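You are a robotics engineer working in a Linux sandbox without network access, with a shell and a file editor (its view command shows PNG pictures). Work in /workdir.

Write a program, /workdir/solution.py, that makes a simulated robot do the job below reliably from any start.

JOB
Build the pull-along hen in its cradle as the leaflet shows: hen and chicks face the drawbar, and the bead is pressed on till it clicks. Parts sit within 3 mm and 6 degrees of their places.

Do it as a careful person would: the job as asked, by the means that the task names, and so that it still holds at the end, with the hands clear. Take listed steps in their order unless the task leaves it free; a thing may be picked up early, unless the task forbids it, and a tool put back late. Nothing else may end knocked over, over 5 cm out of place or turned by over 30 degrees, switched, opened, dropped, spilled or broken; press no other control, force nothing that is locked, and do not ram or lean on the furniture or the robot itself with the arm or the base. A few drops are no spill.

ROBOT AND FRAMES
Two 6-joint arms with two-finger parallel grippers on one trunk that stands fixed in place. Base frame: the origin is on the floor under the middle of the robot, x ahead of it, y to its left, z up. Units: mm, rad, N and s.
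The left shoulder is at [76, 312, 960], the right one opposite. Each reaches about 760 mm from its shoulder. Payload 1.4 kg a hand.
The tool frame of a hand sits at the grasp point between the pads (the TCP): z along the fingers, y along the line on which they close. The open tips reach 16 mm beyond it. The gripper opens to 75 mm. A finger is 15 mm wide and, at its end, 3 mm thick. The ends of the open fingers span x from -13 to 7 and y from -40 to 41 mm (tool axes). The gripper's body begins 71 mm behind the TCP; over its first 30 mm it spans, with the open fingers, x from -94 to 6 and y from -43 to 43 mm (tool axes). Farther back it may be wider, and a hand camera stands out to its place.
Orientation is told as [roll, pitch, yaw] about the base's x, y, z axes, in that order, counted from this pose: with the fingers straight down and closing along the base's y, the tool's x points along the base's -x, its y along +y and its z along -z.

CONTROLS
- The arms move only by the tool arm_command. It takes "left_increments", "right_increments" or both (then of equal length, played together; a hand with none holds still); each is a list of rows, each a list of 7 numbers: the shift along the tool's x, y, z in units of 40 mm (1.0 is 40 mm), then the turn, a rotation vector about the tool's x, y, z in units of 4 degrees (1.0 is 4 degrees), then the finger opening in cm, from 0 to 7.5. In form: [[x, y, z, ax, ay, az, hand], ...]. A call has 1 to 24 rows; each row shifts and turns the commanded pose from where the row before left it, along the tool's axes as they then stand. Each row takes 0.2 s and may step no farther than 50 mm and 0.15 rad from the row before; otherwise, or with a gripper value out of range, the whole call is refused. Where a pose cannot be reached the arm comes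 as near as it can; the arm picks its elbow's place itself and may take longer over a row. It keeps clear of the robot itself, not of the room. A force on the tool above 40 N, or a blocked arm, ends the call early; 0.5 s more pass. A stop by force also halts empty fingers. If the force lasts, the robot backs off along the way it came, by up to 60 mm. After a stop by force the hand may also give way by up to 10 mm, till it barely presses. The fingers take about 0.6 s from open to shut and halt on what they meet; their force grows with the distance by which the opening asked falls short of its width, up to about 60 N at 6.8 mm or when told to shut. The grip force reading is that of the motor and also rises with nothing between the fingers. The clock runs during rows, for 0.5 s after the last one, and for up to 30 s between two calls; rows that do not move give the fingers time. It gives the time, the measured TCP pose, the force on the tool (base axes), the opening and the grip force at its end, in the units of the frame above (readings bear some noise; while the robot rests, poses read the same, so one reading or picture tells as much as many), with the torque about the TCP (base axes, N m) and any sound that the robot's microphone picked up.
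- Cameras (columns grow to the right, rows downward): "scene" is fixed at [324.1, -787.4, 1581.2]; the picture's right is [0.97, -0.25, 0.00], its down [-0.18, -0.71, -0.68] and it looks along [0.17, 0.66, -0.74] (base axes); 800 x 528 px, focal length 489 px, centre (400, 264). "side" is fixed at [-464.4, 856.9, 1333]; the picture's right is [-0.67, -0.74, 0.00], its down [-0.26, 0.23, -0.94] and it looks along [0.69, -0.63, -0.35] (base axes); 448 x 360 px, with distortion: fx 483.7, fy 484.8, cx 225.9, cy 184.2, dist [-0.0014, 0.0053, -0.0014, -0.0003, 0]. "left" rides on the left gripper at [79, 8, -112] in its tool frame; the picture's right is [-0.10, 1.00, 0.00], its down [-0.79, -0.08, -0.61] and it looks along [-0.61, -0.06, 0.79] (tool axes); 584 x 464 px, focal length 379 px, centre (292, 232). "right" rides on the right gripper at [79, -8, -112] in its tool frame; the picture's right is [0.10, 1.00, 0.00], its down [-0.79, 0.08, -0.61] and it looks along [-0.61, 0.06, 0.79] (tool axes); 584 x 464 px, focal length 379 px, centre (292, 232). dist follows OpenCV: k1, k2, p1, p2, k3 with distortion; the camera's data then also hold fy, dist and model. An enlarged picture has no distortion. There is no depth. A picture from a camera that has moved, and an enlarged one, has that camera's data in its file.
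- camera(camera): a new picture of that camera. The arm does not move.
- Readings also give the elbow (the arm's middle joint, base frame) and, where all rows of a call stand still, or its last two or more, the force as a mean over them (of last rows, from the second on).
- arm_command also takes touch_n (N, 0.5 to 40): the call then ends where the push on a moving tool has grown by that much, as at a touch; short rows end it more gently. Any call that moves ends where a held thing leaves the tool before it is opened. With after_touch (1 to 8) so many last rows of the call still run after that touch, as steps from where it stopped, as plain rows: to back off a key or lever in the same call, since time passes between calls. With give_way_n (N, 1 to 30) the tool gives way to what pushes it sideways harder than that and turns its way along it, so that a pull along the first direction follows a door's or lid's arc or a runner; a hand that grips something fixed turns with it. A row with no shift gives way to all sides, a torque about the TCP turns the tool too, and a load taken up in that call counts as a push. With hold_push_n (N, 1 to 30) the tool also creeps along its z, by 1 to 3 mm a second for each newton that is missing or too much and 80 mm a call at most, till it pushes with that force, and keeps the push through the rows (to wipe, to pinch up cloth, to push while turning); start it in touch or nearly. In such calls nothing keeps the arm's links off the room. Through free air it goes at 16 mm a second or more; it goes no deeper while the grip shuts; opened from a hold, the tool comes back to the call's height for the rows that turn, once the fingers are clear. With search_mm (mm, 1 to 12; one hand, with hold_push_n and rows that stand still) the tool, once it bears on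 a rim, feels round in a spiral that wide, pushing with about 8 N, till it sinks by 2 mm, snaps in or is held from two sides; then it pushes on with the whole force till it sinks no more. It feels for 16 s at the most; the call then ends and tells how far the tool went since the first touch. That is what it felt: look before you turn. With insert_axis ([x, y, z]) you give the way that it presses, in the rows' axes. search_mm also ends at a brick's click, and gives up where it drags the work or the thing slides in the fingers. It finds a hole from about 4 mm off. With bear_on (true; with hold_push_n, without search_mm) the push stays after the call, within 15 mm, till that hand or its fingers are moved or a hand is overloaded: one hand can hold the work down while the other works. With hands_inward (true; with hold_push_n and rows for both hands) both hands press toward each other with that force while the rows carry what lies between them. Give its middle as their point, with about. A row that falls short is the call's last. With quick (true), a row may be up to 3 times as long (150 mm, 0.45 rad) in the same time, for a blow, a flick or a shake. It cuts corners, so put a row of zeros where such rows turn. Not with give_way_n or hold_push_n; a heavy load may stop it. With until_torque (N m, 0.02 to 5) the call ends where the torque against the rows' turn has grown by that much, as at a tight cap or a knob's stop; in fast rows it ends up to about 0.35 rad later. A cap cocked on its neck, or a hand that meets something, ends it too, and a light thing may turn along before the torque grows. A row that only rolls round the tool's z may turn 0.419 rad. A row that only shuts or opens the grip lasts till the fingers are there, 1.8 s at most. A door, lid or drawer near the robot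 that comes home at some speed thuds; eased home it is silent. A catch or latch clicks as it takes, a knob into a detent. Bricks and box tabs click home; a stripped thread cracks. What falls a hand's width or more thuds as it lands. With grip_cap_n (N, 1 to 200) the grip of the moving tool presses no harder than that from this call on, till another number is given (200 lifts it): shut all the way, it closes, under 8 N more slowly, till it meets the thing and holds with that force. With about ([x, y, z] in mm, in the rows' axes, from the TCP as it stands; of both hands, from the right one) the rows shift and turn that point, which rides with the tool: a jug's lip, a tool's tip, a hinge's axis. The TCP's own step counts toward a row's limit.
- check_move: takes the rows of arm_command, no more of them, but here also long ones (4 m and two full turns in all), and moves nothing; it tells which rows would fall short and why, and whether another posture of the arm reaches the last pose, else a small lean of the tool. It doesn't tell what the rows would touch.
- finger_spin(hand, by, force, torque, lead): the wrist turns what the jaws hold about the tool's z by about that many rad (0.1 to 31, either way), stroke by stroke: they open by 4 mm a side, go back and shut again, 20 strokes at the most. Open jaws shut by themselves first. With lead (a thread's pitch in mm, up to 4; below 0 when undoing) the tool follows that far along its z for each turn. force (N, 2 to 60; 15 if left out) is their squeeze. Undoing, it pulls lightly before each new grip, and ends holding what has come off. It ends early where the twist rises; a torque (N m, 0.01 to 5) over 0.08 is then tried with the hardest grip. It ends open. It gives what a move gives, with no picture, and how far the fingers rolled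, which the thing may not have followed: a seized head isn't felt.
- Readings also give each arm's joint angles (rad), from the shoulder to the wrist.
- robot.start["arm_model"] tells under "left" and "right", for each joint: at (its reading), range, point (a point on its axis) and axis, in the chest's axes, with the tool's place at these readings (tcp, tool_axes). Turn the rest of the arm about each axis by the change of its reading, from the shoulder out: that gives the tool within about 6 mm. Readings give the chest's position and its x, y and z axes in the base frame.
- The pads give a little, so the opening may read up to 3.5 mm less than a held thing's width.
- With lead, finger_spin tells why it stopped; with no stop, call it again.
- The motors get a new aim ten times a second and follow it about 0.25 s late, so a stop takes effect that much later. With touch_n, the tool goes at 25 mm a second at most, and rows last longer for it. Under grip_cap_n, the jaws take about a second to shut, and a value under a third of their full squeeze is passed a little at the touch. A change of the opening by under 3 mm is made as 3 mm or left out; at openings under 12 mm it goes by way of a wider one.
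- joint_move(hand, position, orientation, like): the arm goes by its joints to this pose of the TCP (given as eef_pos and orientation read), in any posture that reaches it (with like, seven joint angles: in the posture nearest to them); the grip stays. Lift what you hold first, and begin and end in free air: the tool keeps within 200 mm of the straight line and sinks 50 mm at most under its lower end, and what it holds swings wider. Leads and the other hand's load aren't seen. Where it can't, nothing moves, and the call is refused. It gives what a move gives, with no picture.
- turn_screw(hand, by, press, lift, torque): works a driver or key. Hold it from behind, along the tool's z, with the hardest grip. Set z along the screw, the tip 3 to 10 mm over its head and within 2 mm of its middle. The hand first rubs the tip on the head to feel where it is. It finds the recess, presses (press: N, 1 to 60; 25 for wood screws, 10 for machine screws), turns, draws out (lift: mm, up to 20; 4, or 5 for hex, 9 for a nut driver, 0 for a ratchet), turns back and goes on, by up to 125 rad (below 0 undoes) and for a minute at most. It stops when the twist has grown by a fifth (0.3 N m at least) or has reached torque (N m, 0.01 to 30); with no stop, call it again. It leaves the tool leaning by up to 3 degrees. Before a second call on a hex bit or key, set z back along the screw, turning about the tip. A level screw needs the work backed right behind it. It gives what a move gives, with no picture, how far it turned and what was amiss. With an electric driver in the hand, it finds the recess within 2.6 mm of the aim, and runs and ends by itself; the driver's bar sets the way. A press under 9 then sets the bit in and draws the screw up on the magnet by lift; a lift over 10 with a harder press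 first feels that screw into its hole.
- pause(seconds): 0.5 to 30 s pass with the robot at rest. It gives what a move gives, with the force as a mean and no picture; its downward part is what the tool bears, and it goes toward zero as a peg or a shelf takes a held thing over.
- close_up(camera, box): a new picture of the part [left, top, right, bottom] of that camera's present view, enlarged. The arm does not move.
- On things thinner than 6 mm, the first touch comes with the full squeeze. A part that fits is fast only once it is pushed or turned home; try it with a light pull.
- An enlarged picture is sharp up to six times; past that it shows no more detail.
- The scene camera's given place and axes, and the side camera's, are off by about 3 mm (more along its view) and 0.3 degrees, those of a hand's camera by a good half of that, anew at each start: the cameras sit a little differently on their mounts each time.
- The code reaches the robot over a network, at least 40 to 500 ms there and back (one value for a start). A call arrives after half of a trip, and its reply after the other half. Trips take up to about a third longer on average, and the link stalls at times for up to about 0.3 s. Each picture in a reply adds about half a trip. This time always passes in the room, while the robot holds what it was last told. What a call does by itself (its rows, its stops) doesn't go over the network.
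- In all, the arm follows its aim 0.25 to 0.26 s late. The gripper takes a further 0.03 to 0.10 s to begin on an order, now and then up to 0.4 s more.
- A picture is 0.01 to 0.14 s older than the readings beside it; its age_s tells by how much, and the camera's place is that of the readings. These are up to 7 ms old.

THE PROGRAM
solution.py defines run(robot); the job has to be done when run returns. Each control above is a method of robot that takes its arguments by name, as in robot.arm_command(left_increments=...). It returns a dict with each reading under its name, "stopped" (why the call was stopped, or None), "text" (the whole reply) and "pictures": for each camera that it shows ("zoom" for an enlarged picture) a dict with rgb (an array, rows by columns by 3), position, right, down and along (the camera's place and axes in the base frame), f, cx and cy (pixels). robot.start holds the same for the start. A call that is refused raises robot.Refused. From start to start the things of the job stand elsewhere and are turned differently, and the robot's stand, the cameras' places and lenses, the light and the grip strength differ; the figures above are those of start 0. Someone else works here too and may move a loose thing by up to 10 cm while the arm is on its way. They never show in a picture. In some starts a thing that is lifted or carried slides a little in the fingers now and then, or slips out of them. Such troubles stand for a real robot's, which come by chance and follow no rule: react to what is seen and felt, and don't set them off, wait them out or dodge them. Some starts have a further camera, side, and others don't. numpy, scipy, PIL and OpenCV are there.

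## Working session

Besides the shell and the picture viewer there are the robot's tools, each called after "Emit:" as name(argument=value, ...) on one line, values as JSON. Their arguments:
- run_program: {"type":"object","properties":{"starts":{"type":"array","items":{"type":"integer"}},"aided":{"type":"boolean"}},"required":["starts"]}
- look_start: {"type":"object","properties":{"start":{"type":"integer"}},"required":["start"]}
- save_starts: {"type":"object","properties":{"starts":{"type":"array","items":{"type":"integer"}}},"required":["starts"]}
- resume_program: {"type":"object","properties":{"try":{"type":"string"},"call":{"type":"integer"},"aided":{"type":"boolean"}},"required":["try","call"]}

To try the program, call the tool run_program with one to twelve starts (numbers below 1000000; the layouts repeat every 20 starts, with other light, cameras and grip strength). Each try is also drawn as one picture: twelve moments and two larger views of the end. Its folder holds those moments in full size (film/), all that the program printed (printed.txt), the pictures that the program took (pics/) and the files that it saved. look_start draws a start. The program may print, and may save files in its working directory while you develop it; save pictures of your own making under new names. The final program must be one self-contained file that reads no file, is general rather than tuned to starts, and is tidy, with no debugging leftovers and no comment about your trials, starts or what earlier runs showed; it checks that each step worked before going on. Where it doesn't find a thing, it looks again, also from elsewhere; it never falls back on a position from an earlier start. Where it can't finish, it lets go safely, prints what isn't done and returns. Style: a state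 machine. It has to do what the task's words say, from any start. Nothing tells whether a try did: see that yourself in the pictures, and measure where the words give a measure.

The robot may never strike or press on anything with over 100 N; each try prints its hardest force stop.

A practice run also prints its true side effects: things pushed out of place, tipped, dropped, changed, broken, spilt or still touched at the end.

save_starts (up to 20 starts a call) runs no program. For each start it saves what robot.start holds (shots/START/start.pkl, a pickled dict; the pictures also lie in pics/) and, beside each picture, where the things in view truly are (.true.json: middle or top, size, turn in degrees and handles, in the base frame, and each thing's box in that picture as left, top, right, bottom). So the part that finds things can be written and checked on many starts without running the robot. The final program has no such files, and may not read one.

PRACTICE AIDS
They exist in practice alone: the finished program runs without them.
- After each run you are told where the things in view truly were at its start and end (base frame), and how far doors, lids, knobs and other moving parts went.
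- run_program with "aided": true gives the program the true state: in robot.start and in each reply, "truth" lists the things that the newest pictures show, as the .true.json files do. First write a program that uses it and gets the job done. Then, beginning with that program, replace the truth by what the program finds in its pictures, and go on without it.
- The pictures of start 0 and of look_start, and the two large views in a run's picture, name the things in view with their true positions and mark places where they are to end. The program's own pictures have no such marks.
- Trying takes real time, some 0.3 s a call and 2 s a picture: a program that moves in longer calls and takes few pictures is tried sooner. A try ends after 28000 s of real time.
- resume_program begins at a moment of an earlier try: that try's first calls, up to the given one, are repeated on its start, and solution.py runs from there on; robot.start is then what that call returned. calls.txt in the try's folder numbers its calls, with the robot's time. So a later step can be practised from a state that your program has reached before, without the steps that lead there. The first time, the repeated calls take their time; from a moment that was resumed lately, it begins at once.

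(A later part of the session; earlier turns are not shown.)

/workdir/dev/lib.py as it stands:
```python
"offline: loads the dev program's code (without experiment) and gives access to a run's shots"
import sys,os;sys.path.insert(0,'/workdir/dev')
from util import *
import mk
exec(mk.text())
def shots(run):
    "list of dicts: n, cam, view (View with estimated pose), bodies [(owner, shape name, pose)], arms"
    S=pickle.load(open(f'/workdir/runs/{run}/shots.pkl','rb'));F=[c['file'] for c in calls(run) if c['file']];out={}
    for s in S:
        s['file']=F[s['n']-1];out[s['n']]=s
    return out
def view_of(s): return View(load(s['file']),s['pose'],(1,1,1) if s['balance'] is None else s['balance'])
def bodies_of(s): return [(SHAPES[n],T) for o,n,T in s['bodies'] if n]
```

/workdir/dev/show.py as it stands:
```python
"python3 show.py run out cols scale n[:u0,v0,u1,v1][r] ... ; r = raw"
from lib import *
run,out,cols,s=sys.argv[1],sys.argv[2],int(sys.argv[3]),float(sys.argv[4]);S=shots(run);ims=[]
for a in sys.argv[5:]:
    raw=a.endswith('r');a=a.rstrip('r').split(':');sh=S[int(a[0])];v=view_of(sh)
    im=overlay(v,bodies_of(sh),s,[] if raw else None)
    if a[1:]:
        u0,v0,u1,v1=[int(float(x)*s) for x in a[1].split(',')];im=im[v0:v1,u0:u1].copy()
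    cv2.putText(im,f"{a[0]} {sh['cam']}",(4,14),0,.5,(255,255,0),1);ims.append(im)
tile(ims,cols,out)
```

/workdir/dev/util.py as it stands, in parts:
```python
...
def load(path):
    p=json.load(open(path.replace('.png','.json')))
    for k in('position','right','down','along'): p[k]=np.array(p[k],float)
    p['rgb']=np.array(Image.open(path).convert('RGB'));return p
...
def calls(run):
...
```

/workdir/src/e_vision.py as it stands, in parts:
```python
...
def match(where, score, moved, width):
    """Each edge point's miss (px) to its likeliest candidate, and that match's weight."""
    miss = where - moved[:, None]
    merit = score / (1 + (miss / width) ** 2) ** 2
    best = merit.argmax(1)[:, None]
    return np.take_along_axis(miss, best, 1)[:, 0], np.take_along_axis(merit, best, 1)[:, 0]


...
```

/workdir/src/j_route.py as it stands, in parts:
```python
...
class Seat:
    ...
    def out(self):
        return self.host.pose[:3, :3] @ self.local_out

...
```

```bash
cd /workdir && cat src/g_arm.py; sed -n '/^def bearing_pose/,$p' src/k_travel.py; grep -n "^def \|^[A-Z_, ]* = " src/k_travel.py
```

```text
# ---------------------------------------------------------------- moving

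ARM_FOOT = np.array([60.0, 300.0, 0.0])
MID_POSTURE = np.array([0.3, 0.7, 1.2, 0.9, 1.57, 0.0])
PARKED = np.array([-0.6, 0.08, 1.68, 1.38, 1.58, -0.6])
JOINT_ZERO_SIGMA = np.array([1.0, 1.0, 1.0, 2.5, 2.5, 3.0]) * DEGREE
JOINT_WANDER = np.array([0.04, 0.03, 0.03, 0.05, 0.07, 0.06]) * DEGREE
JOINT_SAG = np.array([0.0, 1.05, 0.5, -0.5, 0.0, 0.0]) * DEGREE
JOINT_PLAY = 0.125 * DEGREE
JOINT_FRICTION = np.array([0.05, 0.27, 0.18, 0.34, 0.27, 0.25]) * DEGREE
JOINT_STIFFNESS = np.array([420e3, 420e3, 420e3, 14e3, 11.5e3, 10e3])
LINK_GIVE, FLEX_DOUBT = np.array([0.05, 0.05, 0.03, 0.3, 0.5, 0.5]) * DEGREE / 1000, spread(0.1, 0.07)
FOOT_TILT, WRIST_SAG = -1.75 * DEGREE, 0.85 * DEGREE
ROW_UNITS = np.array([40, 40, 40, 4 * DEGREE, 4 * DEGREE, 4 * DEGREE])
WIDE_OPEN, BLOCKED = 75.0, 10.0


class Setback(Exception):
    """A step did not go as planned."""


class Impasse(Setback):
    """A step cannot be done as planned, however often it is tried."""


class Arm:
    """One arm. Its poses are where the tool truly is: the readings, less the errors learnt so far."""

    def __init__(self, robot, belief, side):
        self.robot, self.belief, self.side = robot, belief, side
        foot = robot.start["chest position"] + ARM_FOOT * [1, 1 if side == "left" else -1, 1]
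        self.chain = Chain(side, np.round(foot))
        self.index = belief.add(np.r_[JOINT_WANDER, JOINT_ZERO_SIGMA, np.full(12, 0.35 * DEGREE),
                                      spread(4, 0.3), spread(1.5, 0.25), spread(1.5, 0.25)])
        self.flex = belief.add(np.zeros(6))
        self.q, self.play, self.other = None, 0.0, None
        self.pressing, self.escape, self.mishaps = False, None, []
        self.heard, self.idle_force = "", 6.0
        self.note(robot.start)
        self.opening, self.aim = min(self.gap, WIDE_OPEN), self.read

    def note(self, reply):
        axes = Rotation.from_euler("xyz", reply[self.side + "_orientation"]).as_matrix() @ HAND_DOWN
        self.read = frame(reply[self.side + "_eef_pos"], axes)
        self.gap, self.force = reply[self.side + "_finger_gap"], np.linalg.norm(reply[self.side + "_ft_force"])
        q = self.chain.solve(self.read)[0]
        if self.q is not None:
            self.play = np.clip(self.play + q[0] - self.q[0], -JOINT_PLAY, JOINT_PLAY)
            keep = np.exp(-np.abs(q - self.q).max() / 0.15)
            self.belief.fade(self.index[:6], keep, JOINT_WANDER * np.sqrt(1 - keep ** 2))
        self.q = q

    def _model(self, q, play):
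        """The true tool frame as seen from the read one, and its twist for each error."""
        x = self.belief.x[self.index]
        _, axes, read = self.chain.joints(q)
        waves = np.array([np.ones(6), np.ones(6), np.sin(q) - np.sin(MID_POSTURE),
                          np.cos(q) - np.cos(MID_POSTURE)])
        bent = q + JOINT_SAG + (x[:24].reshape(4, 6) * waves).sum(0)
        bent[0] -= play
        bent[4] += WRIST_SAG * (read[1, 2] * -axes[4, 0] + read[0, 2] * axes[4, 1])
        points, axes, T = self.chain.joints(bent)
        screws = np.c_[np.cross(points, axes), axes].T
        mounts = [frame(points[0])] + [frame(points[k], tool_axes(points[k] - points[k - 1], axes[1]))
                                       for k in (2, 4)]
        columns = np.hstack([screws * wave for wave in waves] + [twists(M) for M in mounts])
        twist = columns[:, 24:] @ x[24:] + columns[:, 28] * FOOT_TILT
        true = frame(T[:3, 3] + twist[:3] + np.cross(twist[3:], T[:3, 3]), rot(twist[3:]) @ T[:3, :3])
        return inv(read) @ true, columns

    @property
    def pose(self):
        return nudged(self.read @ self._model(self.q, self.play)[0], self.belief.x[self.flex])

    def rows(self):
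        rows = np.zeros((6, len(self.belief.x)))
        rows[:, self.index], rows[:, self.flex] = self._model(self.q, self.play)[1], twists(self.pose)
        return rows

    def pose_at(self, q):
        return self.chain.tool(q) @ self._model(q, 0.0)[0]

    def reading_for(self, T, play=0.0, rounds=3):
        read = T
        for _ in range(rounds):
            read = T @ inv(self._model(self.chain.solve(read)[0], play)[0])
        return read

    def solve(self, T):
        """Joint readings for a true pose, and the room left to the arm's limits."""
        return self.chain.solve(self.reading_for(T, rounds=2))

    def reach(self, tools):
        """The same, more roughly, for many poses at once."""
        x = self.belief.x[self.index]
        foot = frame(self.chain.foot)
        lean = nudged(foot, x[24:30] + [0, 0, 0, 0, FOOT_TILT, 0]) @ inv(foot)
        return self.chain.solve(inv(lean) @ tools, x[6:12] + JOINT_SAG)

    def _send(self, steps, **options):
        rows = [[*(step / ROW_UNITS), self.opening / 10] for step in steps]
        reply = self.robot.arm_command(**{self.side + "_increments": rows}, **options)
        self.note(reply)
        self.other.note(reply)
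        self.heard += reply["text"]
        if reply["stopped"] or "would meet" in reply["text"]:
            self.aim, self.pressing = self.read, False
            self._bend(np.zeros(6), 2.0)
            raise Setback(f"the {self.side} arm was stopped: {reply['stopped'] or 'too near the robot'}")

    def _bend(self, torque, doubt):
        """The links bend under the joints' torque, which the readings do not show."""
        self.belief.fade(self.flex, 0, FLEX_DOUBT * doubt)
        self.belief.x[self.flex] = offset(self.chain.tool(self.q), self.chain.tool(self.q - torque * LINK_GIVE))

    def drive(self, readings, pace=30.0, pressing=False):
        """Moves through poses given as readings, by at most pace mm a row, and comes to rest.

        Each joint is led by its friction. The next move makes up for a share of what this one
        misses, unless the tool is pressing.
        """
        postures = self.chain.solve(np.array(readings))[0]
        leads = np.diff(postures, axis=0, prepend=[self.q]).clip(-JOINT_FRICTION, JOINT_FRICTION)
        here, steps = self.aim, []
        for goal in map(self.chain.tool, postures + leads):
            distance, angle = apart(here, goal)
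            count = int(max(1, np.ceil(max(distance / pace, angle / min(8.0, pace / 4 + 0.5)))))
            way = [between(here, goal, k / count) for k in range(count + 1)]
            steps += [offset(a, b) for a, b in zip(way, way[1:])]
            here = goal
        share = 0.0 if pressing else np.interp(apart(self.aim, here)[0], (10, 100), (0.35, 0.7))
        steps += [np.zeros(6)]
        for first in range(0, len(steps), 24):
            self._send(steps[first:first + 24])
        self.aim = nudged(here, share * offset(self.chain.tool(postures[-1]), self.read))
        self.pressing = pressing
        self._bend(np.zeros(6), 3.0 * pressing)

    def go(self, *poses, **how):
        """Moves in straight lines, taking up the play of the first joint."""
        headings = np.diff([self.q[0] - self.play] + [self.solve(T)[0][0] for T in poses])
        plays = np.clip(2 * headings, -JOINT_PLAY, JOINT_PLAY)
        self.drive([self.reading_for(T, play) for T, play in zip(poses, plays)], **how)

    def miss(self, T, point=(0, 0, 0)):
        """How far a point on the tool is from where it would be at T."""
        return place(self.pose, point) - place(T, point)

    def settle(self, T, within, point=(0, 0, 0), axes=None):
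        """Goes to a pose until it lands near enough along some axes, asking less each time."""
        axes = T[:3, :3] if axes is None else axes
        for slack in np.linspace(1, 3.5, 10):
            if self.force > self.idle_force + BLOCKED:
                self.pressing = True
                raise Setback(f"the {self.side} hand has met something")
            if np.linalg.norm(self.miss(T, point) @ axes / within) < slack and apart(self.pose, T)[1] < 1.2 * slack:
                return
            self.go(T, pace=5)
        raise Setback(f"the {self.side} hand does not get to its place")

    def press(self, T, force, point=(0, 0, 0), pace=6.0):
        """Aims beyond a pose by as much as the joints give when a point on the tool exerts a force."""
        q = self.chain.solve(self.reading_for(T, self.play))[0]
        points, axes, read = self.chain.joints(q)
        torque = np.cross(axes, place(read, point) - points) @ force
        self.drive([self.chain.tool(q + torque / JOINT_STIFFNESS + torque * LINK_GIVE)], pace=pace, pressing=True)
        self._bend(torque, 3.0 + np.linalg.norm(force))

    def relax(self):
        """Stops pressing."""
        if self.pressing:
            self.drive([self.reading_for(self.pose, self.play)])

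    def get_clear(self):
        """Stops pressing and leaves close quarters by the way noted on entering them."""
        self.relax()
        escape, self.escape = self.escape, None
        if escape is not None:
            self.go(shifted(self.pose, escape), pace=6)

    def spread_to(self, opening):
        self.opening = float(np.clip(opening, 0, WIDE_OPEN))
        self._send([np.zeros(6)], grip_cap_n=200)

    def shut(self, force):
        self.opening = 0.0
        self._send([np.zeros(6)], grip_cap_n=force)
        self._send([np.zeros(6)] * 2)
def bearing_pose(cell, arm, spots, others):
    """Where shut fingertips can bear down on one of some spots, clear of the other tool's poses; and the cost."""
    random, count = np.random.default_rng(0), 5000
    angles = random.uniform(-1, 1, (count, 3)) * [180, 60, 10 if len(spots) == 1 else 30]
    axes = Rotation.from_euler("ZYX", angles, degrees=True).as_matrix() @ HAND_DOWN
    tools = frames(random.choice(spots, count) - np.einsum("nij,nj->ni", axes, fingertip(axes)), axes)
    cost = strain(arm, tools, 20 * Z) + 12 * (1 + tools[:, 2, 2])
    other = np.vstack([arm_balls(arm.other, T, arm.other.gap + LEAVING_PLAY) for T in others])
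    order = np.argsort(cost)[:min(300, np.isfinite(cost).sum())]
    if len(order):
        order = order[cell.obstacles().clearance(hand_balls(shifted(tools[order], 7 * Z), 0 * order)) > 4.5]
    room = np.array([between_balls(bulk_balls(arm, T), other) for T in tools[order]])
    if not np.any(room > BULK_ROOM):
        return None, np.inf
    cost = np.where(room > BULK_ROOM, cost[order] + 100 / np.clip(room, 1, 120), np.inf)
    return tools[order[cost.argmin()]], cost.min()


def come_to_bear(cell, arm, pose):
    """Brings shut fingertips to just above a pose."""
    set_opening(cell, arm, 0)
    travel(cell, arm, shifted(pose, 28 * Z))
    arm.escape = 30 * Z
    arm.settle(shifted(pose, 8 * Z), (1.5, 1.5, 3), fingertip(pose), np.eye(3))


def holding_pose(cell, arm, side, work):
    """Where an arm can press on one side of the chassis while the other works; None if nowhere."""
    spots = place(cell.chassis.pose, [(side * HOLD_OFFSET, y, 0) for y in range(-165, 135, 3)])
    return bearing_pose(cell, arm, spots, work)[0]


def hold_down(cell, arm, side, work):
    """Presses on one side of the chassis until the arm is told to get clear; tells whether there is room to."""
    pose = holding_pose(cell, arm, side, work)
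    if pose is not None:
        come_to_bear(cell, arm, pose)
        arm.go(pose, pace=3, pressing=True)
        arm.press(pose, -HOLD_FORCE * Z, fingertip(pose))
        cell.chassis.jostle()
    return pose is not None
5:TRAVEL_ROOM, AMPLE_ROOM, ELBOW_ROOM = 14.0, 30.0, 45.0
6:JOINT_LEVERS = np.array([480.0, 480.0, 350.0, 230.0, 180.0, 100.0])
31:def detours(arm, q):
42:def find_way(space, start, goal, thrift=1.0):
76:def follow(arm, postures, room, short):
87:def park(cell, arm):
94:def travel(cell, arm, goal, short=0.0):
111:def set_opening(cell, arm, opening):
127:def looking(eye, target):
131:def in_sight(cell, eye, target, things, unseen):
145:def onlookers(cell, target, things):
151:def crossing(rays, across):
156:def viewpoint(cell, arm, target, things, across, distances, work):
184:def post_observer(cell, arm, target, things, across=(), distances=(200, 400), work=()):
195:HOLD_OFFSET, HOLD_FORCE = 18.0, 26.0
198:def fingertip(axes):
203:def bearing_pose(cell, arm, spots, others):
221:def come_to_bear(cell, arm, pose):
229:def holding_pose(cell, arm, side, work):
235:def hold_down(cell, arm, side, work):
```

```bash
cd /workdir && cat > dev/ft.py <<'E'
"dev/ft.py RUN a b : both forces and the truth of pins/wheels on the chassis"
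import sys,pickle,numpy as np,glob
np.set_printoptions(precision=1,suppress=True,linewidth=220)
C=pickle.load(open(glob.glob(f'/workdir/runs/{sys.argv[1]}*')[0]+'/calls.pkl','rb'))
for i in range(int(sys.argv[2]),int(sys.argv[3])+1):
    if i>len(C): break
    n,a,r,tag,pic=C[i-1]
    if 'left_ft_force' in r and n=='arm_command':
        print(i,tag[:8],list(a)[0][0],'L',np.array(r['left_eef_pos']),np.array(r['left_ft_force']),'R',np.array(r['right_eef_pos']),np.array(r['right_ft_force']),(r['stopped'] or '')[:30])
    elif r.get('truth'):
        print(i,n,[(t['name'].split()[-1][:5],[round(x,1) for x in t['middle']]) for t in r['truth'] if 'middle' in t and abs(t['middle'][0]-550)<90 and -260<t['middle'][1]<100])
E
python3 - <<'E'
import pickle
C=pickle.load(open('/workdir/runs/053_start36/calls.pkl','rb'))
print(len(C)); 
for i in (448,449,450): print(C[i][0], str(C[i][2].get('truth'))[:300])
E
```

```text
518
arm_command [{'name': 'red wheel', 'centre': [508.0, -208.0, 785.0], 'size': [54.0, 24.0, 54.0], 'yaw': -90.0, 'tilt': 59, 'foot_top_z': [748.0, 822.0]}, {'name': 'walnut linchpin', 'centre': [488.0, -207.0, 791.0], 'size': [13.0, 13.0, 35.0], 'yaw': -114.0, 'tilt': 1, 'foot_top_z': [773.0, 808.0]}, {'name': 'r
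arm_command [{'name': 'red wheel', 'centre': [508.0, -208.0, 785.0], 'size': [54.0, 24.0, 54.0], 'yaw': -90.0, 'tilt': 59, 'foot_top_z': [748.0, 822.0]}, {'name': 'walnut linchpin', 'centre': [488.0, -207.0, 791.0], 'size': [13.0, 13.0, 35.0], 'yaw': -114.0, 'tilt': 1, 'foot_top_z': [773.0, 808.0]}, {'name': 'r
camera [{'name': 'red wheel', 'centre': [508.0, -208.0, 785.0], 'size': [54.0, 24.0, 54.0], 'yaw': -90.0, 'tilt': 59, 'foot_top_z': [748.0, 822.0]}, {'name': 'walnut linchpin', 'centre': [488.0, -207.0, 791.0], 'size': [13.0, 13.0, 35.0], 'yaw': -114.0, 'tilt': 1, 'foot_top_z': [773.0, 808.0]}, {'name': 'r
```

```bash
cd /workdir && cat > dev/ft.py <<'E'
"dev/ft.py RUN a b : both forces and the truth of things on the chassis"
import sys,pickle,numpy as np,glob
np.set_printoptions(precision=1,suppress=True,linewidth=220)
C=pickle.load(open(glob.glob(f'/workdir/runs/{sys.argv[1]}*')[0]+'/calls.pkl','rb'))
for i in range(int(sys.argv[2]),int(sys.argv[3])+1):
    if i>=len(C): break
    n,a,r,tag,pic=C[i]
    if n=='arm_command':
        print(i,tag[:5],list(a)[0][0],'L',np.array(r['left_eef_pos']),np.array(r['left_ft_force']),'R',np.array(r['right_eef_pos']),np.array(r['right_ft_force']),(r['stopped'] or '')[:30])
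    elif r.get('truth'):
        print(i,n,' '.join(f"{t['name'].split()[-1][:5]}{[round(x) for x in t['centre']]}" for t in r['truth'] if 'centre' in t and abs(t['centre'][0]-550)<90 and -260<t['centre'][1]<100))
E
python3 dev/ft.py 053_start36 429 500 | sed 's/  */ /g' | cut -c1-210
```

```text
429 line_ r L [610.8 9. 832.1] [-2.1 2.2 -0.1] R [ 529.1 -206.3 807. ] [-2.1 0.4 28. ] 
430 close_up wheel[508, -208, 785] linch[488, -207, 791] wheel[593, 8, 785] wheel[510, 9, 785] linch[614, 8, 818] wheel[590, -208, 785] linch[611, -209, 790]
431 enter l L [609.8 8.5 830.2] [ 2.7 -1.9 -0.1] R [ 529.1 -206.3 807. ] [-2.1 -0.2 28.1] 
432 enter l L [611. 10.1 830. ] [ 2.4 -1.3 0.4] R [ 529.1 -206.3 807. ] [-2.1 -0.1 28.1] 
433 enter l L [610.2 11.3 827.1] [ 4.1 -3.7 0. ] R [ 529.1 -206.3 807. ] [-1.8 0.3 27. ] 
434 enter l L [611. 11.7 818.2] [-5.7 3.2 3.2] R [ 529.1 -206.4 807. ] [-1.7 0.3 27.6] 
435 close_up wheel[508, -207, 785] linch[488, -207, 791] wheel[593, 8, 785] wheel[510, 9, 785] linch[614, 8, 806] wheel[590, -208, 785] linch[611, -209, 790]
436 push l L [610.6 11.9 817.2] [ 0.6 -2.7 8.8] R [ 529.2 -206.4 807. ] [-1.7 -0.5 27.9] 
437 push l L [610.8 10.9 817.1] [-0.2 -1. 8.3] R [ 529.3 -206.4 807. ] [-1.7 0.1 29.3] 
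438 push l L [610.4 10.7 815.5] [-6.5 3.3 7.7] R [ 529.2 -206.4 807. ] [-1.5 0.8 27.5] 
439 push l L [609.7 10.1 813.5] [-4.2 1.1 11.6] R [ 529.3 -206.4 807. ] [-1.7 -0.8 27.7] 
440 push l L [609.9 11.3 811.8] [-5.7 2.7 13.3] R [ 529.3 -206.5 806.9] [-1.6 0.7 28.7] 
441 push l L [608.2 11.7 806.9] [ 1.5 -0.9 14.2] R [ 529.3 -206.5 807. ] [-1.5 -0.5 28.5] 
442 close_up wheel[508, -207, 785] linch[488, -207, 791] wheel[593, 8, 785] wheel[510, 9, 785] linch[614, 7, 799] wheel[590, -208, 785] linch[611, -209, 790]
443 relea l L [610.3 8.9 811.6] [-1.6 0.5 1.4] R [ 529.1 -206.5 807. ] [-0.5 -0.2 28.3] 
444 relea l L [609.1 9.5 809.8] [ 4.6 -2.7 -0.2] R [ 529.1 -206.5 807. ] [-1.2 -0.4 27.7] 
445 relea l L [587.4 9.2 829.8] [ 5.9 -3.6 -0.8] R [ 529.1 -206.5 807. ] [-1.1 0.1 27.2] 
446 tamp l L [587.5 9.5 830.1] [ 5.7 -4. -2. ] R [ 529.1 -206.5 807. ] [-0.4 -0.6 27.7] 
447 tamp l L [609.9 16.1 852.9] [-4.7 2.1 -0.4] R [ 529.1 -206.5 807. ] [-1. -0.4 28.8] 
448 tamp l L [608.1 13.9 831.7] [-3.1 1.2 -0.7] R [ 529.1 -206.5 807. ] [-1.1 -0.3 27.2] 
449 tamp l L [609.7 12.8 834.5] [-5.5 3.7 0.4] R [ 529.1 -206.6 807. ] [-0.9 -0.9 27.4] 
450 camera wheel[508, -208, 785] linch[488, -207, 791] wheel[592, 8, 785] wheel[510, 9, 785] linch[614, 7, 798] wheel[590, -208, 785] linch[611, -209, 790]
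451 tamp l L [610.8 10.2 830.3] [0.1 1.5 1. ] R [ 529.1 -206.6 807. ] [-0.8 0.7 27.6] 
452 tamp l L [614.2 12.5 827.5] [ 6.5 -4.6 0.5] R [ 529.2 -206.6 807. ] [-2.1 0.3 28. ] 
453 tamp l L [613.3 12.8 824.7] [-5.1 1.7 5.6] R [ 529.2 -206.6 807. ] [-0.6 0.4 27.2] 
454 tamp l L [613. 13.1 823.3] [-5.1 1.6 9.1] R [ 529.3 -206.6 807. ] [-2.2 0. 27.6] 
455 tamp l L [611.4 13.8 821.2] [-3.9 1.8 12.8] R [ 529.3 -206.7 806.9] [-1.8 0.8 28.2] 
456 tamp l L [613.1 15. 819. ] [-2.4 1.2 15.5] R [ 529.3 -206.7 806.9] [-0.5 0.4 28.5] 
457 tamp l L [602.1 29.3 798.8] [4.7 3.4 9.2] R [ 530. -207.5 806.9] [-1.3 0.9 29.1] 
458 tamp l L [590.6 41.2 789.2] [-4.4 3.4 0.2] R [ 532.5 -203.7 812.6] [7.3 0.3 7.1] stopped in row 1 (right hand):
459 recov l L [586.3 41.8 817.4] [ 0.9 1. -2.1] R [ 532.6 -203.8 812.6] [4.5 0.5 8. ] 
460 recov r L [586.3 41.8 817.4] [ 0.9 -0.6 -2.2] R [ 534.4 -188.1 842.6] [ 1.8 -0.5 -1.6] 
461 recov r L [586.3 41.8 817.4] [ 0.2 -0.1 -1.7] R [ 534.2 -185.2 884.8] [-0.4 0.7 -1.8] 
462 tamp l L [607. 14.9 842.7] [-0.4 -0.1 1.8] R [ 534.2 -185.2 884.8] [ 1.2 -0.2 -2. ] 
463 tamp l L [608.6 16.1 824.5] [-5.7 2.5 2.7] R [ 534.2 -185.2 884.8] [ 0.5 0.8 -1.4] 
464 tamp r L [608.7 16.1 824.5] [-5.2 2.6 1.1] R [ 531. -236.5 846.4] [ 6.3 0.8 -0.1] 
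465 tamp r L [608.7 16.1 824.5] [-6. 2.2 2.6] R [ 531.6 -239.1 822.4] [2.1 0.1 0.3] 
466 tamp r L [608.7 16.1 824.6] [-6. 1.9 3. ] R [ 530.6 -238.2 822. ] [ 7.4 -0.1 -1.1] 
467 tamp r L [608.8 16.1 824.5] [-6.2 2.7 2.7] R [ 531.4 -240.4 813.6] [-2.3 -0.5 1.2] 
468 tamp r L [608.7 16.1 824.3] [-0.6 0.6 2. ] R [ 529.8 -242.6 808.2] [-2.8 0.1 25.3] 
469 camera wheel[509, -208, 785] linch[488, -208, 791] wheel[590, 8, 785] wheel[508, 8, 785] linch[610, 8, 797] wheel[591, -208, 785] linch[612, -208, 790]
470 tamp l L [606.4 12.5 825.3] [ 2.9 -1.2 -2. ] R [ 529.1 -242.9 807.5] [-0.1 0.5 25.7] 
471 tamp l L [607.2 11.5 823.8] [ 3. -1.1 3.1] R [ 529.2 -242.9 807.5] [-0.4 1. 26.1] 
472 tamp l L [606.4 12.4 821.9] [ 2.4 -0.3 6. ] R [ 529.2 -243. 807.4] [-1.2 0.1 26.3] 
473 tamp l L [606.8 13. 820.4] [-4.7 1.8 8.6] R [ 529.3 -243. 807.4] [-0.9 0.3 25.9] 
474 tamp l L [605.5 14.6 818. ] [-3.4 1.4 13.2] R [ 529.3 -243. 807.4] [-1.9 -0.1 25.6] 
475 tamp l L [603.4 11. 813.1] [ 0.1 -1. 1.9] R [ 529.8 -239.8 812.7] [-2.5 -0.1 3.9] stopped in row 5 (right hand):
476 recov l L [600.4 15.8 840.3] [ 0.9 -1.7 -2.8] R [ 530.2 -239.9 812.7] [-2.7 -0.7 4.2] 
477 recov r L [600.2 15.6 840.2] [ 2. -1.6 -1.2] R [ 533. -222.5 846.5] [ 8.1 0.6 -0.2] 
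478 recov r L [600.2 15.5 840.1] [ 1.5 -0.8 -1.5] R [ 532.3 -216.8 889.7] [-0.8 0.1 -1.8] 
479 tamp l L [606. 13.3 849.3] [ 0.2 -1.1 1. ] R [ 532.3 -216.8 889.7] [ 0.3 0.1 -1.7] 
480 tamp l L [605.6 11.1 828.3] [ 2.7 -2. 1.2] R [ 532.3 -216.8 889.7] [-0.1 0.8 -1.9] 
481 tamp l L [608.9 11. 834. ] [ 6.4 -3.8 -1.2] R [ 532.3 -216.8 889.7] [-0.5 1.2 -1.7] 
482 tamp r L [608.9 11. 833.9] [ 6.4 -4.6 -0.3] R [ 533.5 -259.4 844.1] [ 6.3 -0.8 -0.7] 
483 tamp r L [608.9 11. 833.9] [ 6.1 -4.4 -1. ] R [ 534.5 -260.1 823.4] [-6.1 0.1 -0.1] 
484 tamp r L [608.9 11. 833.9] [ 6.1 -4.6 -1.1] R [ 535.5 -261.3 823.4] [-7.4 0.1 -0.4] 
485 tamp r L [608.9 11. 833.9] [ 6.1 -4.3 -0.4] R [ 535.2 -263.1 814.1] [-0.8 0.1 1. ] 
486 tamp r L [608.9 11. 833.9] [ 6.2 -4. -0.7] R [ 531.7 -265.3 807.6] [-1.6 0.4 27.3] 
487 camera wheel[509, -208, 785] linch[489, -208, 791] wheel[591, 8, 785] wheel[508, 8, 785] linch[612, 9, 796] wheel[591, -208, 785] linch[612, -208, 790]
488 tamp l L [610.5 12.3 828.7] [-1. 0. 0.7] R [ 531.7 -265.2 807.6] [-2.4 -0.3 26.2] 
489 tamp l L [609.8 10.3 825.2] [ 3.7 -2.4 1.3] R [ 531.7 -265.3 807.6] [-1.3 0.4 25.5] 
490 tamp l L [609.5 10.5 822.5] [-2.3 1.5 7.1] R [ 531.7 -265.3 807.6] [-2.1 1.3 25.6] 
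491 tamp l L [610.8 11.2 821.1] [2.3 0.3 9.8] R [ 531.8 -265.3 807.5] [-0.8 0. 26.1] 
492 tamp l L [609.3 14.7 818.4] [-2.6 3.3 13.4] R [ 531.8 -265.3 807.5] [-1.3 0.3 25.3] 
493 tamp l L [610. 16. 815.8] [ 0.6 1.7 18.1] R [ 531.9 -265.3 807.5] [-0.4 1.1 25.8] 
494 tamp l L [607.6 23.8 808.4] [-4.2 4.2 1.7] R [ 535. -263. 812.6] [-2.4 -0.2 7.4] stopped in row 3 (right hand):
495 recov l L [603.8 23.6 834.1] [ 1.3 -1.5 -1.2] R [ 535.1 -263.2 812.6] [-2.3 -0.7 7.3] 
496 recov r L [603.8 23.6 834.1] [ 1.5 -0.8 -1.6] R [ 542.1 -250.6 840.4] [-1. 0.4 -1.6] 
497 recov r L [603.8 23.6 834.1] [ 2.5 -1.5 -1.6] R [ 542.2 -246.8 883.8] [-5.1 -0.1 -1.6] 
498 reach l L [604. 22.5 835.5] [-2.2 1.5 -0.9] R [ 542.2 -246.8 883.9] [-2.1 0. -1.5] 
499 reach l L [590.9 23.7 854.8] [-1.8 1.8 -1.5] R [ 542.2 -246.8 884. ] [-1. -0.7 -1.9] 
500 camera wheel[510, -208, 785] linch[489, -209, 791] wheel[590, 8, 785] wheel[508, 8, 785] linch[610, 9, 794] wheel[592, -208, 785] linch[613, -208, 790]
```

```bash
cd /workdir && cat > dev/tamps.py <<'E'
import sys,re,glob
for d in sorted(sum([glob.glob(f'/workdir/runs/{a}*') for a in sys.argv[1:]],[])):
    try: L=open(d+'/log.txt').read().split('\n')
    except Exception: continue
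    cur=None;out=[];st=None
    for l in L:
        m=re.match(r'== (\w+) \[(.*)\] call (\d+)',l)
        if m:
            st=m[1]
            if 'linchpin' in m[2] and st in('tamp','push'):
                cur=[f"{''.join(w[0] for w in m[2].split()[:2])} {st} {m[3]}"];out.append(cur)
            else: cur=None
        elif cur is not None:
            m=re.match(r'\s*bear (\w+) ([\d.]+) miss \[(.*?)\] z ([\d.]+) dir \[(.*?)\]',l)
            if m and float(m[2])!=26:
                v=[float(x) for x in m[3].split()]
                if len(cur)==1: cur.append(m[1][0]+' d(%.1f %.1f %.1f)'%tuple(float(x) for x in m[5].split()))
                cur.append('%d:(%.0f %.0f %.0f)'%(float(m[2]),v[0],v[1],float(m[4])-800))
            m=re.match(r'\s*advance F ([\d.]+) -> \[(.*?)\]',l)
            if m and float(m[1])>=5: cur.append('%d:%.0f'%(float(m[1]),float(m[2].split()[2])))
    print(d.split('/')[-1])
    for c in out: print('   ',' '.join(c))
E
python3 dev/tamps.py 042 043 053 | cut -c1-170
```

```text
042_start10
    rr push 252 5:10 5:10 8:6 8:5 8:3 8:2 8:1 12:0
    rl push 315 5:12 8:11 12:9 12:8 17:6 17:3 17:1 17:1 22:-4
    fr push 366 5:8
    fr tamp 376 l d(0.6 -0.2 -0.8) 5:(1 -0 17) 8:(2 1 15) 12:(-1 2 10) 17:(-0 2 8) 22:(-2 2 7)
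    fl push 432 5:5 5:4 5:3 5:1 5:1 8:-0
042_start12
    rr push 274
    rr push 324 5:7 5:4 5:2 5:1 8:-1
    rl push 376 5:14 8:12 8:11 12:7 12:1 17:-2
    fr push 428 5:9 8:4
    fr tamp 438 l d(0.5 -0.3 -0.8) 5:(1 -0 13) 8:(-2 0 12) 12:(-2 2 8) 17:(-1 1 7) 22:(-2 2 6)
    fl push 500 5:12 8:12 12:9 12:7 12:6 17:-0
042_start24
    rr push 320 5:12 8:11 12:8 12:6
    rr tamp 332 r d(0.2 0.0 -1.0) 5:(-1 -0 15) 8:(-1 -1 15) 12:(-4 -1 13) 17:(-5 -1 12) 22:(-5 -2 8)
    rl push 387 5:13 8:13 12:11 12:10 12:9 17:6 17:2 17:-0
    rl tamp 403 r d(0.0 0.0 -1.0) 5:(-1 -1 17) 8:(-2 -0 15) 12:(-1 -1 14) 17:(-1 -2 10) 22:(-1 -2 8)
    fr push 454 5:11 8:9
    fr tamp 464 l d(0.6 -0.4 -0.7) 5:(1 -0 17) 8:(5 -2 18) 12:(4 -1 17) 17:(-0 3 11)
    fr tamp 480 l d(0.7 -0.1 -0.7) 5:(-7 2 7)
    fl push 535 5:0 8:-0
042_start26
    rr push 302 5:13 8:12 12:9 12:7 17:5
    rr tamp 315 r d(0.2 0.0 -1.0) 5:(0 -0 14) 8:(-0 -1 13) 12:(-1 -1 11) 17:(-2 -1 9) 22:(-2 -1 7)
    rl push 366 5:12 8:11 12:9 12:7 12:7 17:4 17:0 22:-2
    fr push 420 5:13 8:12 8:12 12:8
    fr tamp 431 l d(0.5 -0.3 -0.8) 5:(1 -1 17) 8:(2 -1 17) 12:(2 -2 16) 17:(0 -0 12) 22:(-1 1 8)
    fl push 482 5:5 5:3 5:2 8:-0
042_start29
    rr push 306 5:11 5:10 8:9
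    rr tamp 317 r d(0.2 0.2 -0.9) 5:(1 -0 16) 8:(-0 -2 14) 12:(-0 -2 12) 17:(-1 -4 8) 22:(-2 -3 5)
    rl push 373 5:13 8:12 8:11 12:8 12:7 17:6 17:-2
    fr push 466 5:11 8:8
    fr tamp 477 l d(0.5 -0.3 -0.8) 5:(-0 -1 16) 8:(1 -1 16) 12:(-2 -1 12) 17:(-3 -0 8) 22:(-4 -1 6)
    fl push 525 5:5 5:3 5:0 8:-1
042_start39
    rr push 355 5:5 5:4 8:-0
    rl push 404 5:11 8:9 8:8 8:7 12:4 12:2 12:1 17:-3
    fr push 469 5:9 5:8 5:8 8:5
    fr tamp 481 l d(0.5 -0.3 -0.8) 5:(2 -1 13) 8:(2 -2 13) 12:(-1 -0 10) 17:(0 0 8) 22:(-0 0 6)
    fl push 529 5:10 5:8 5:7 8:2 8:-0
043_start13
    rr push 250 5:13 8:12 12:10 12:8 12:7 17:5
    rr tamp 265 r d(0.2 0.0 -1.0) 5:(0 -1 13) 8:(1 -1 13) 12:(-1 -1 12) 17:(-2 -1 9) 22:(-3 -1 7)
    rl push 318 5:11 8:9 8:8 8:6 8:4 8:2 8:2 12:-0
    fr push 368 5:12 8:11 12:7
    fr tamp 378 l d(0.6 -0.3 -0.8) 5:(2 -1 15) 8:(2 -1 15) 12:(2 -1 15) 17:(0 1 11) 22:(-1 1 8)
    fl push 429 5:12 8:10 8:10 12:6 12:3 12:1 17:-0
043_start14
    rr push 284 5:10 5:9 8:8
    rr tamp 296 r d(0.2 0.2 -1.0) 5:(2 -1 17) 8:(2 -3 16) 12:(-0 -3 11) 17:(1 -4 9) 22:(-0 -3 7)
    rl push 351 5:15 8:14 8:13 12:12 17:8 17:4 17:1 17:-1 22:-3
    fr push 402 5:11 8:7
    fr tamp 412 l d(0.5 -0.3 -0.8) 5:(1 -1 15) 8:(1 -1 14) 12:(-2 1 11) 17:(-2 0 8) 22:(-2 1 6)
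    fl push 464 5:9 5:9 8:7 8:3 8:2 8:0
043_start15
    rr push 293 5:13 8:12 12:11 17:9 17:7 17:6 17:6 22:3 22:0 27:1 27:-0 32:-3
    rr tamp 322 r d(0.2 -0.0 -1.0) 5:(-0 0 10) 8:(0 -0 10) 12:(-2 1 9) 17:(-2 1 7) 22:(-3 1 5)
    rl push 381 5:12 8:10 8:8 8:7 12:6 17:3 17:-1 22:-2
    fr push 434 5:11 8:9
    fr tamp 443 l d(0.6 -0.2 -0.8) 5:(1 -0 18) 8:(1 -0 17) 12:(-2 2 13) 17:(-1 2 9) 22:(-2 3 6)
    fl push 496 5:12 8:11 12:7 12:5 12:3 12:1 12:1 17:-0
043_start16
043_start17
    rr push 248
    rr push 342 5:10 8:7 8:7 12:6 17:0
    rl push 396 5:12 5:12 8:12 12:10 12:8 12:7 17:4 17:2 17:1 22:-6
    fr push 447 5:11 8:10 12:5
    fr tamp 457 l d(0.5 -0.3 -0.8) 5:(0 -1 14) 8:(1 -1 14) 12:(0 -0 14) 17:(-1 -0 11) 22:(-2 -0 8)
    fl push 506 5:11 8:10 12:6 12:4 12:1 12:0
043_start18
    rr push 264 5:11 8:9 8:8 12:5
    rr tamp 275 r d(0.2 0.0 -1.0) 5:(0 -1 13) 8:(-0 -1 12) 12:(-3 -1 8) 17:(-3 -1 7) 22:(-4 -1 6)
    rl push 331 5:14 8:14 12:10 12:8 12:6 12:3 12:1 12:1 17:-1
    fr push 383 5:14 8:13 8:12 12:11 12:9 17:6
    fr tamp 396 l d(0.6 -0.3 -0.8) 5:(1 -0 13) 8:(1 -0 14) 12:(1 0 14) 17:(-1 0 9) 22:(-1 1 7)
    fl push 446 5:2 8:-1
053_start19
    rr push 370 5:8
    rr tamp 380 r d(0.2 0.0 -1.0) 5:(-2 -1 16) 8:(-3 -1 16) 12:(-4 -0 15) 17:(-2 -2 11) 22:(-3 -2 7)
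    rl push 434 5:12 8:10 8:10 12:8 17:5 17:2 17:0
    rl tamp 448 r d(0.0 0.0 -1.0) 5:(-1 -1 18) 8:(-3 -1 17) 12:(-5 -3 15) 17:(-5 -4 14)
    rl tamp 467 r d(0.0 0.0 -1.0) 5:(1 1 14) 8:(2 1 14) 12:(3 1 12) 17:(2 2 8) 22:(2 2 7)
    fr push 519 5:13 8:11 8:10 12:6
    fr tamp 530 l d(0.5 -0.3 -0.8) 5:(1 -1 13) 8:(1 -2 14) 12:(1 -2 14) 17:(-2 -0 9) 22:(-2 0 5)
    fl push 580 5:4 5:1 5:-1
053_start30
    rr push 280 5:8
    rr tamp 290 r d(0.2 0.2 -1.0) 5:(0 0 17) 8:(-1 -1 15) 12:(-2 -2 14) 17:(-1 -2 10) 22:(-2 -3 8)
    rl push 350 5:9 5:7 5:4 5:2 5:1 8:0 12:-1
    fr push 407 5:13 8:12 8:11 12:8
    fr tamp 418 l d(0.6 -0.2 -0.8) 5:(1 -1 17) 8:(2 -1 18) 12:(1 0 17) 17:(2 2 15) 22:(0 2 10)
    fl push 469 5:8 5:8 8:6 8:5 12:1 17:-1
053_start34
    rr push 466 5:11 8:10 12:9
    rr tamp 478 r d(0.2 0.2 -1.0) 5:(3 1 18) 8:(3 1 18) 12:(3 0 18) 17:(1 -2 15) 22:(1 -2 15) 27:(0 -3 10) 32:(1 -4 9)
053_start35
    rr push 280 5:12 8:11 8:11 12:7
    rr tamp 291 r d(0.2 0.0 -1.0) 5:(-1 -1 15) 8:(-1 -0 15) 12:(-5 -0 12) 17:(-4 0 8) 22:(-5 -0 6)
    rl push 347 5:7 5:6 5:4 5:2 5:2 8:1 8:1 12:-1
    fr push 401 5:13 8:12 12:10 12:10 17:6
    fr tamp 413 l d(0.6 -0.2 -0.8) 5:(0 -1 14) 8:(1 -0 14) 12:(0 -0 14) 17:(1 -0 14) 22:(-2 2 8)
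    fl push 467 5:2 8:-1
053_start36
    rr push 317 5:9 8:9
    rr tamp 328 r d(0.2 0.2 -1.0) 5:(-1 -0 17) 8:(-3 -1 14) 12:(-3 -2 9) 17:(-3 -2 8) 22:(-4 -2 6)
    rl push 384 5:12 8:9 8:6 8:4 8:1 8:1 12:-1
    fr push 435 5:11 8:11 12:8
    fr tamp 445 l d(0.6 -0.2 -0.8) 5:(2 -1 16) 8:(2 -1 16) 12:(2 -0 16) 17:(5 1 16) 22:(-6 14 -3)
    fr tamp 461 l d(0.5 -0.5 -0.7) 5:(2 -1 16) 8:(2 -1 15) 12:(1 -1 15)
    fr tamp 478 l d(0.7 0.1 -0.7) 5:(1 1 13) 8:(3 0 14) 12:(2 3 13) 17:(3 3 13)
053_start38
    rr push 281 5:12 8:11 12:9 12:8 17:5
    rr tamp 293 r d(0.2 0.0 -1.0) 5:(0 -1 13) 8:(0 -1 13) 12:(0 -1 12) 17:(-1 -0 9) 22:(-2 -1 7)
    rl push 347 5:14 8:13 8:12 12:9 12:8 17:1
    fr push 410 5:10 5:10 8:8
    fr tamp 421 l d(0.6 -0.3 -0.8) 5:(1 -1 16) 8:(2 -2 16) 12:(-2 2 12) 17:(-0 2 8) 22:(-0 4 6)
    fl push 474 5:12 8:10 8:10 12:5 12:2 12:1 12:1 17:-0
```

```bash
cd /workdir && cat dev/res; cat dev/base.py; cat dev/full.py; grep CHECKP runs/053_start36/log.txt | tail -8 | tr '\n' ' '; sed -n '/^HOLD_OFFSET/,/^def bearing_pose/p' src/k_travel.py; grep -n "pin" src/d_parts.py
```

```text
#!/bin/sh
# dev/res RUN CALL [extra python] : builds a solution.py that resumes from a checkpoint
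cd /workdir; cat > dev/_res.py <<EOF
DEV['stop']=1
def body(robot):
    job=restore(robot,'$1',$2);job.setbacks.clear()
    $3
    job.run(State.CHOOSE)
run=devrun(body)
EOF
dev/b _res
def traced(name):
    f=getattr(Job,name)
    def g(self):
        t=time.process_time();DEV['tag']=self.cell.robot.tag=name+' '+(self.seat.name if self.seat else '')
        if name=='choose' and DEV.get('ck',1) and hasattr(self.cell.robot,'log'): checkpoint(self,next((s.name for s in self.seats if not s.done),'end'))
        print(f'== {name} [{self.seat.name if self.seat else ""}] call {DEV.get("base",0)+len(self.cell.robot.log)-1} pic {DEV["n"]} cpu {t:.0f}');r=f(self)
        if name in('choose','route') and r in(State.REACH,State.APPROACH):
            m=self.move;print('   ->',self.seat.name,m.arm.side,f'cost {m.cost:.1f}',('put '+m.seat.name+('' if m.seat is m.seat.whole else ' PERCH')+' '+str(six(offset(np.eye(4),m.pose)))) if m.grip is None else f'grip w {m.width:.1f} dir {(self.part.pose@m.grip)[:3,2]}'+(' MEET' if m.meeting is not None else ''))
        if name=='grasp': print('   in hand',six(offset(self.move.grip,inv(self.part.local))),'gap',round(self.move.arm.gap,1),'width',round(self.move.width,1))
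        if name=='survey': print('   found',[(t.kind,t.pose[:3,3].round(1).tolist(),round(yaw_of(t.pose),1)) if t.found else t.kind+' MISSING' for t in self.cell.things if t.parent is None])
        if DEV.get('until') and name=='choose' and self.seat and self.seat.name==DEV['until']: return State.DONE
        if DEV.get('stop') and name=='recover' and sum(self.setbacks.values())>=DEV['stop']: return State.DONE
        return r
    setattr(Job,name,g)
for s in State:
    if hasattr(Job,s.name.lower()): traced(s.name.lower())
def err6(seat,pose):
    rel=inv(seat.pose)@pose;return six(offset(np.eye(4),rel@inv(nearest_likeness(seat.kind,rel))))
def chassis6(cell): return six(cell.belief.x[cell.chassis.index])
_watch=Fitting.watch
def watch(self):
    try: _watch(self)
    finally: print('   watch',err6(self.seat,self.part.pose),'hold',six(offset(self.planned_hold,self.part.local)),'ch',chassis6(self.cell)[[0,1,4]])
Fitting.watch=watch
_adv=Fitting.advance
def adv(self,step,force):
    r=_adv(self,step,force);a=self.arm;print(f'   advance F {force} ->',err6(self.seat,self.part.pose),'read',np.array(a.robot.log[-1][2][a.side+'_ft_force']));return r
Fitting.advance=adv
_judge=Job.judge
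def judge(self,seat,sides):
    r=_judge(self,seat,sides);print('   judge',seat.name,*sides,r and r.name,err6(seat,seat.part.pose));return r
Job.judge=judge
_settle=Arm.settle
def settle(self,*a,**k):
    n=len(self.robot.log);_settle(self,*a,**k);print(f'    # settle {self.side} {len(self.robot.log)-n} calls miss',self.miss(a[0],*a[2:3]))
Arm.settle=settle
_vp=viewpoint
def viewpoint(*a):
    r=_vp(*a);print(f'    # viewpoint {a[1].side} {r[1]:.2f}');return r
_press=Arm.press
def press(self,T,force,point=(0,0,0),**k):
    _press(self,T,force,point,**k)
    if self.gap<3: print('   bear',self.side,round(np.linalg.norm(force),1),'miss',self.miss(T,point),'z',round(place(self.pose,point)[2],1),'dir',T[:3,2])
Arm.press=press
DEV['stop']=5
run=devrun(lambda robot:Job(robot).run())
CHECKPOINT 200 front right wheel CHECKPOINT 240 front left wheel CHECKPOINT 281 rear right linchpin CHECKPOINT 345 rear left linchpin CHECKPOINT 401 front right linchpin CHECKPOINT 461 front right linchpin CHECKPOINT 478 front right linchpin CHECKPOINT 497 front right linchpin HOLD_OFFSET, HOLD_FORCE = 18.0, 26.0


def fingertip(axes):
    """The point of shut fingers that meets a level face first."""
    return [1.4, 0, TIP + 0.8] - np.multiply.outer(np.clip(30 * axes[..., 2, 0], -5, 5), X)


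def bearing_pose(cell, arm, spots, others):
128:    "pin": Shape().turned("walnut", [(2.2, 0), (2.95, 0.8), (2.95, 21), (6.5, 21), (6.5, 33), (4.5, PIN_LENGTH)]),
```

```bash
cd /workdir/dev && python3 show.py 053_start36 /tmp/a.png 3 2.0 137:200,180,400,380 138:200,180,400,380 139:200,180,400,380
```

```text
(no output)
```

View /tmp/a.png

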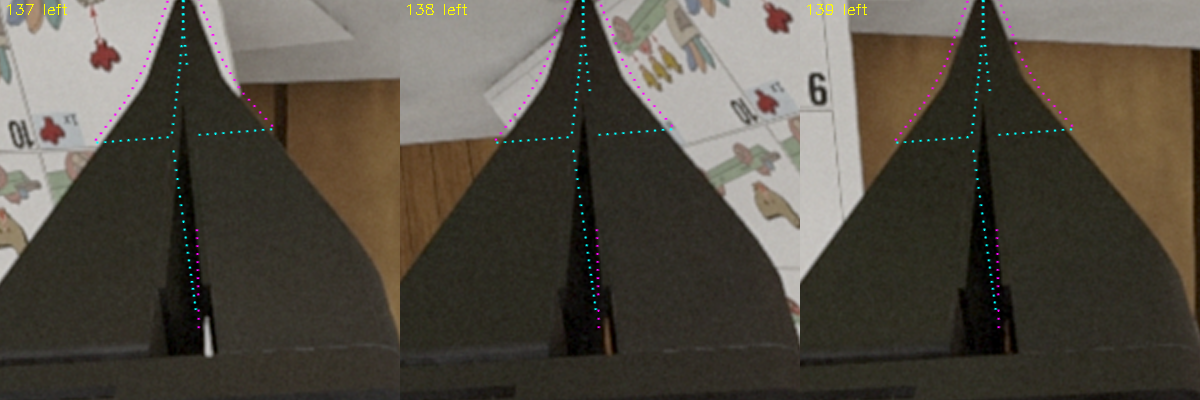

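```bash
cd /workdir/dev && python3 show.py 053_start36 /tmp/a.png 3 3.0 137:225,90,355,210 138:225,90,355,210 139:225,90,355,210; cd ..; dev/v 053_start36 445 480 . | grep -v bear | cut -c1-200
```

```text
= check 445 p136
= tamp 445 p136
 # settle left 2 calls miss [0.1 0 0.2]
 #137 left chassis exp 156 cnt 93 sup 1.00 sure 1.00 det 0.61 d [-0.6 -0.6 -0.5 0.1 0 -0.5] sd [0.2 0 0.2] 
 #137 left pin exp 19 cnt 17 sup 1.00 sure 1.00 det 0.85 d [0 -0.2 0.2 0.4 0 0.2] sd [0.8 0.6 0.5] 
 # settle left 1 calls miss [-0.3 -0.5 0.9]
TAMP: the left arm was stopped: stopped in row 1 (right hand): the force on the tool passed its limit at 40 N (the readings are from after the stop); the commanded pose i
= recover 458 p137
= choose 461 p137
= tamp 461 p137
 # settle left 1 calls miss [-0.4 -0.2 -1.0]
 # settle right 2 calls miss [-1.0 1.3 0.3]
 #138 left chassis exp 285 cnt 193 sup 0.99 sure 0.99 det 0.76 d [-0.7 0.2 -0.9 0 0 0.5] sd [0 0.2 0.1] 
 #138 left pin exp 21 cnt 22 sup 0.96 sure 0.96 det 0.93 d [-0.6 -0.6 6.0 0.7 -1.5 0] sd [0.4 0.5 0.3] 
 # settle left 1 calls miss [0.8 -0.2 -0.4]
TAMP: the left arm was stopped: stopped in row 5 (right hand): the force on the tool passed its limit at 40 N (the readings are from after the stop); the commanded pose i
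= recover 475 p138
= choose 478 p138
= tamp 478 p138
 # settle left 2 calls miss [0.4 -0.5 1.2]
 # settle right 2 calls miss [0.8 1.2 2.0]
 #139 left chassis exp 258 cnt 190 sup 0.95 sure 0.97 det 0.76 d [0.5 -0.2 0.6 0 0 0] sd [0.4 0.1 0.2] 
 # settle left 1 calls miss [-0.3 0.4 0.4]
TAMP: the left arm was stopped: stopped in row 3 (right hand): the force on the tool passed its limit at 40 N (the readings are from after the stop); the commanded pose i
```

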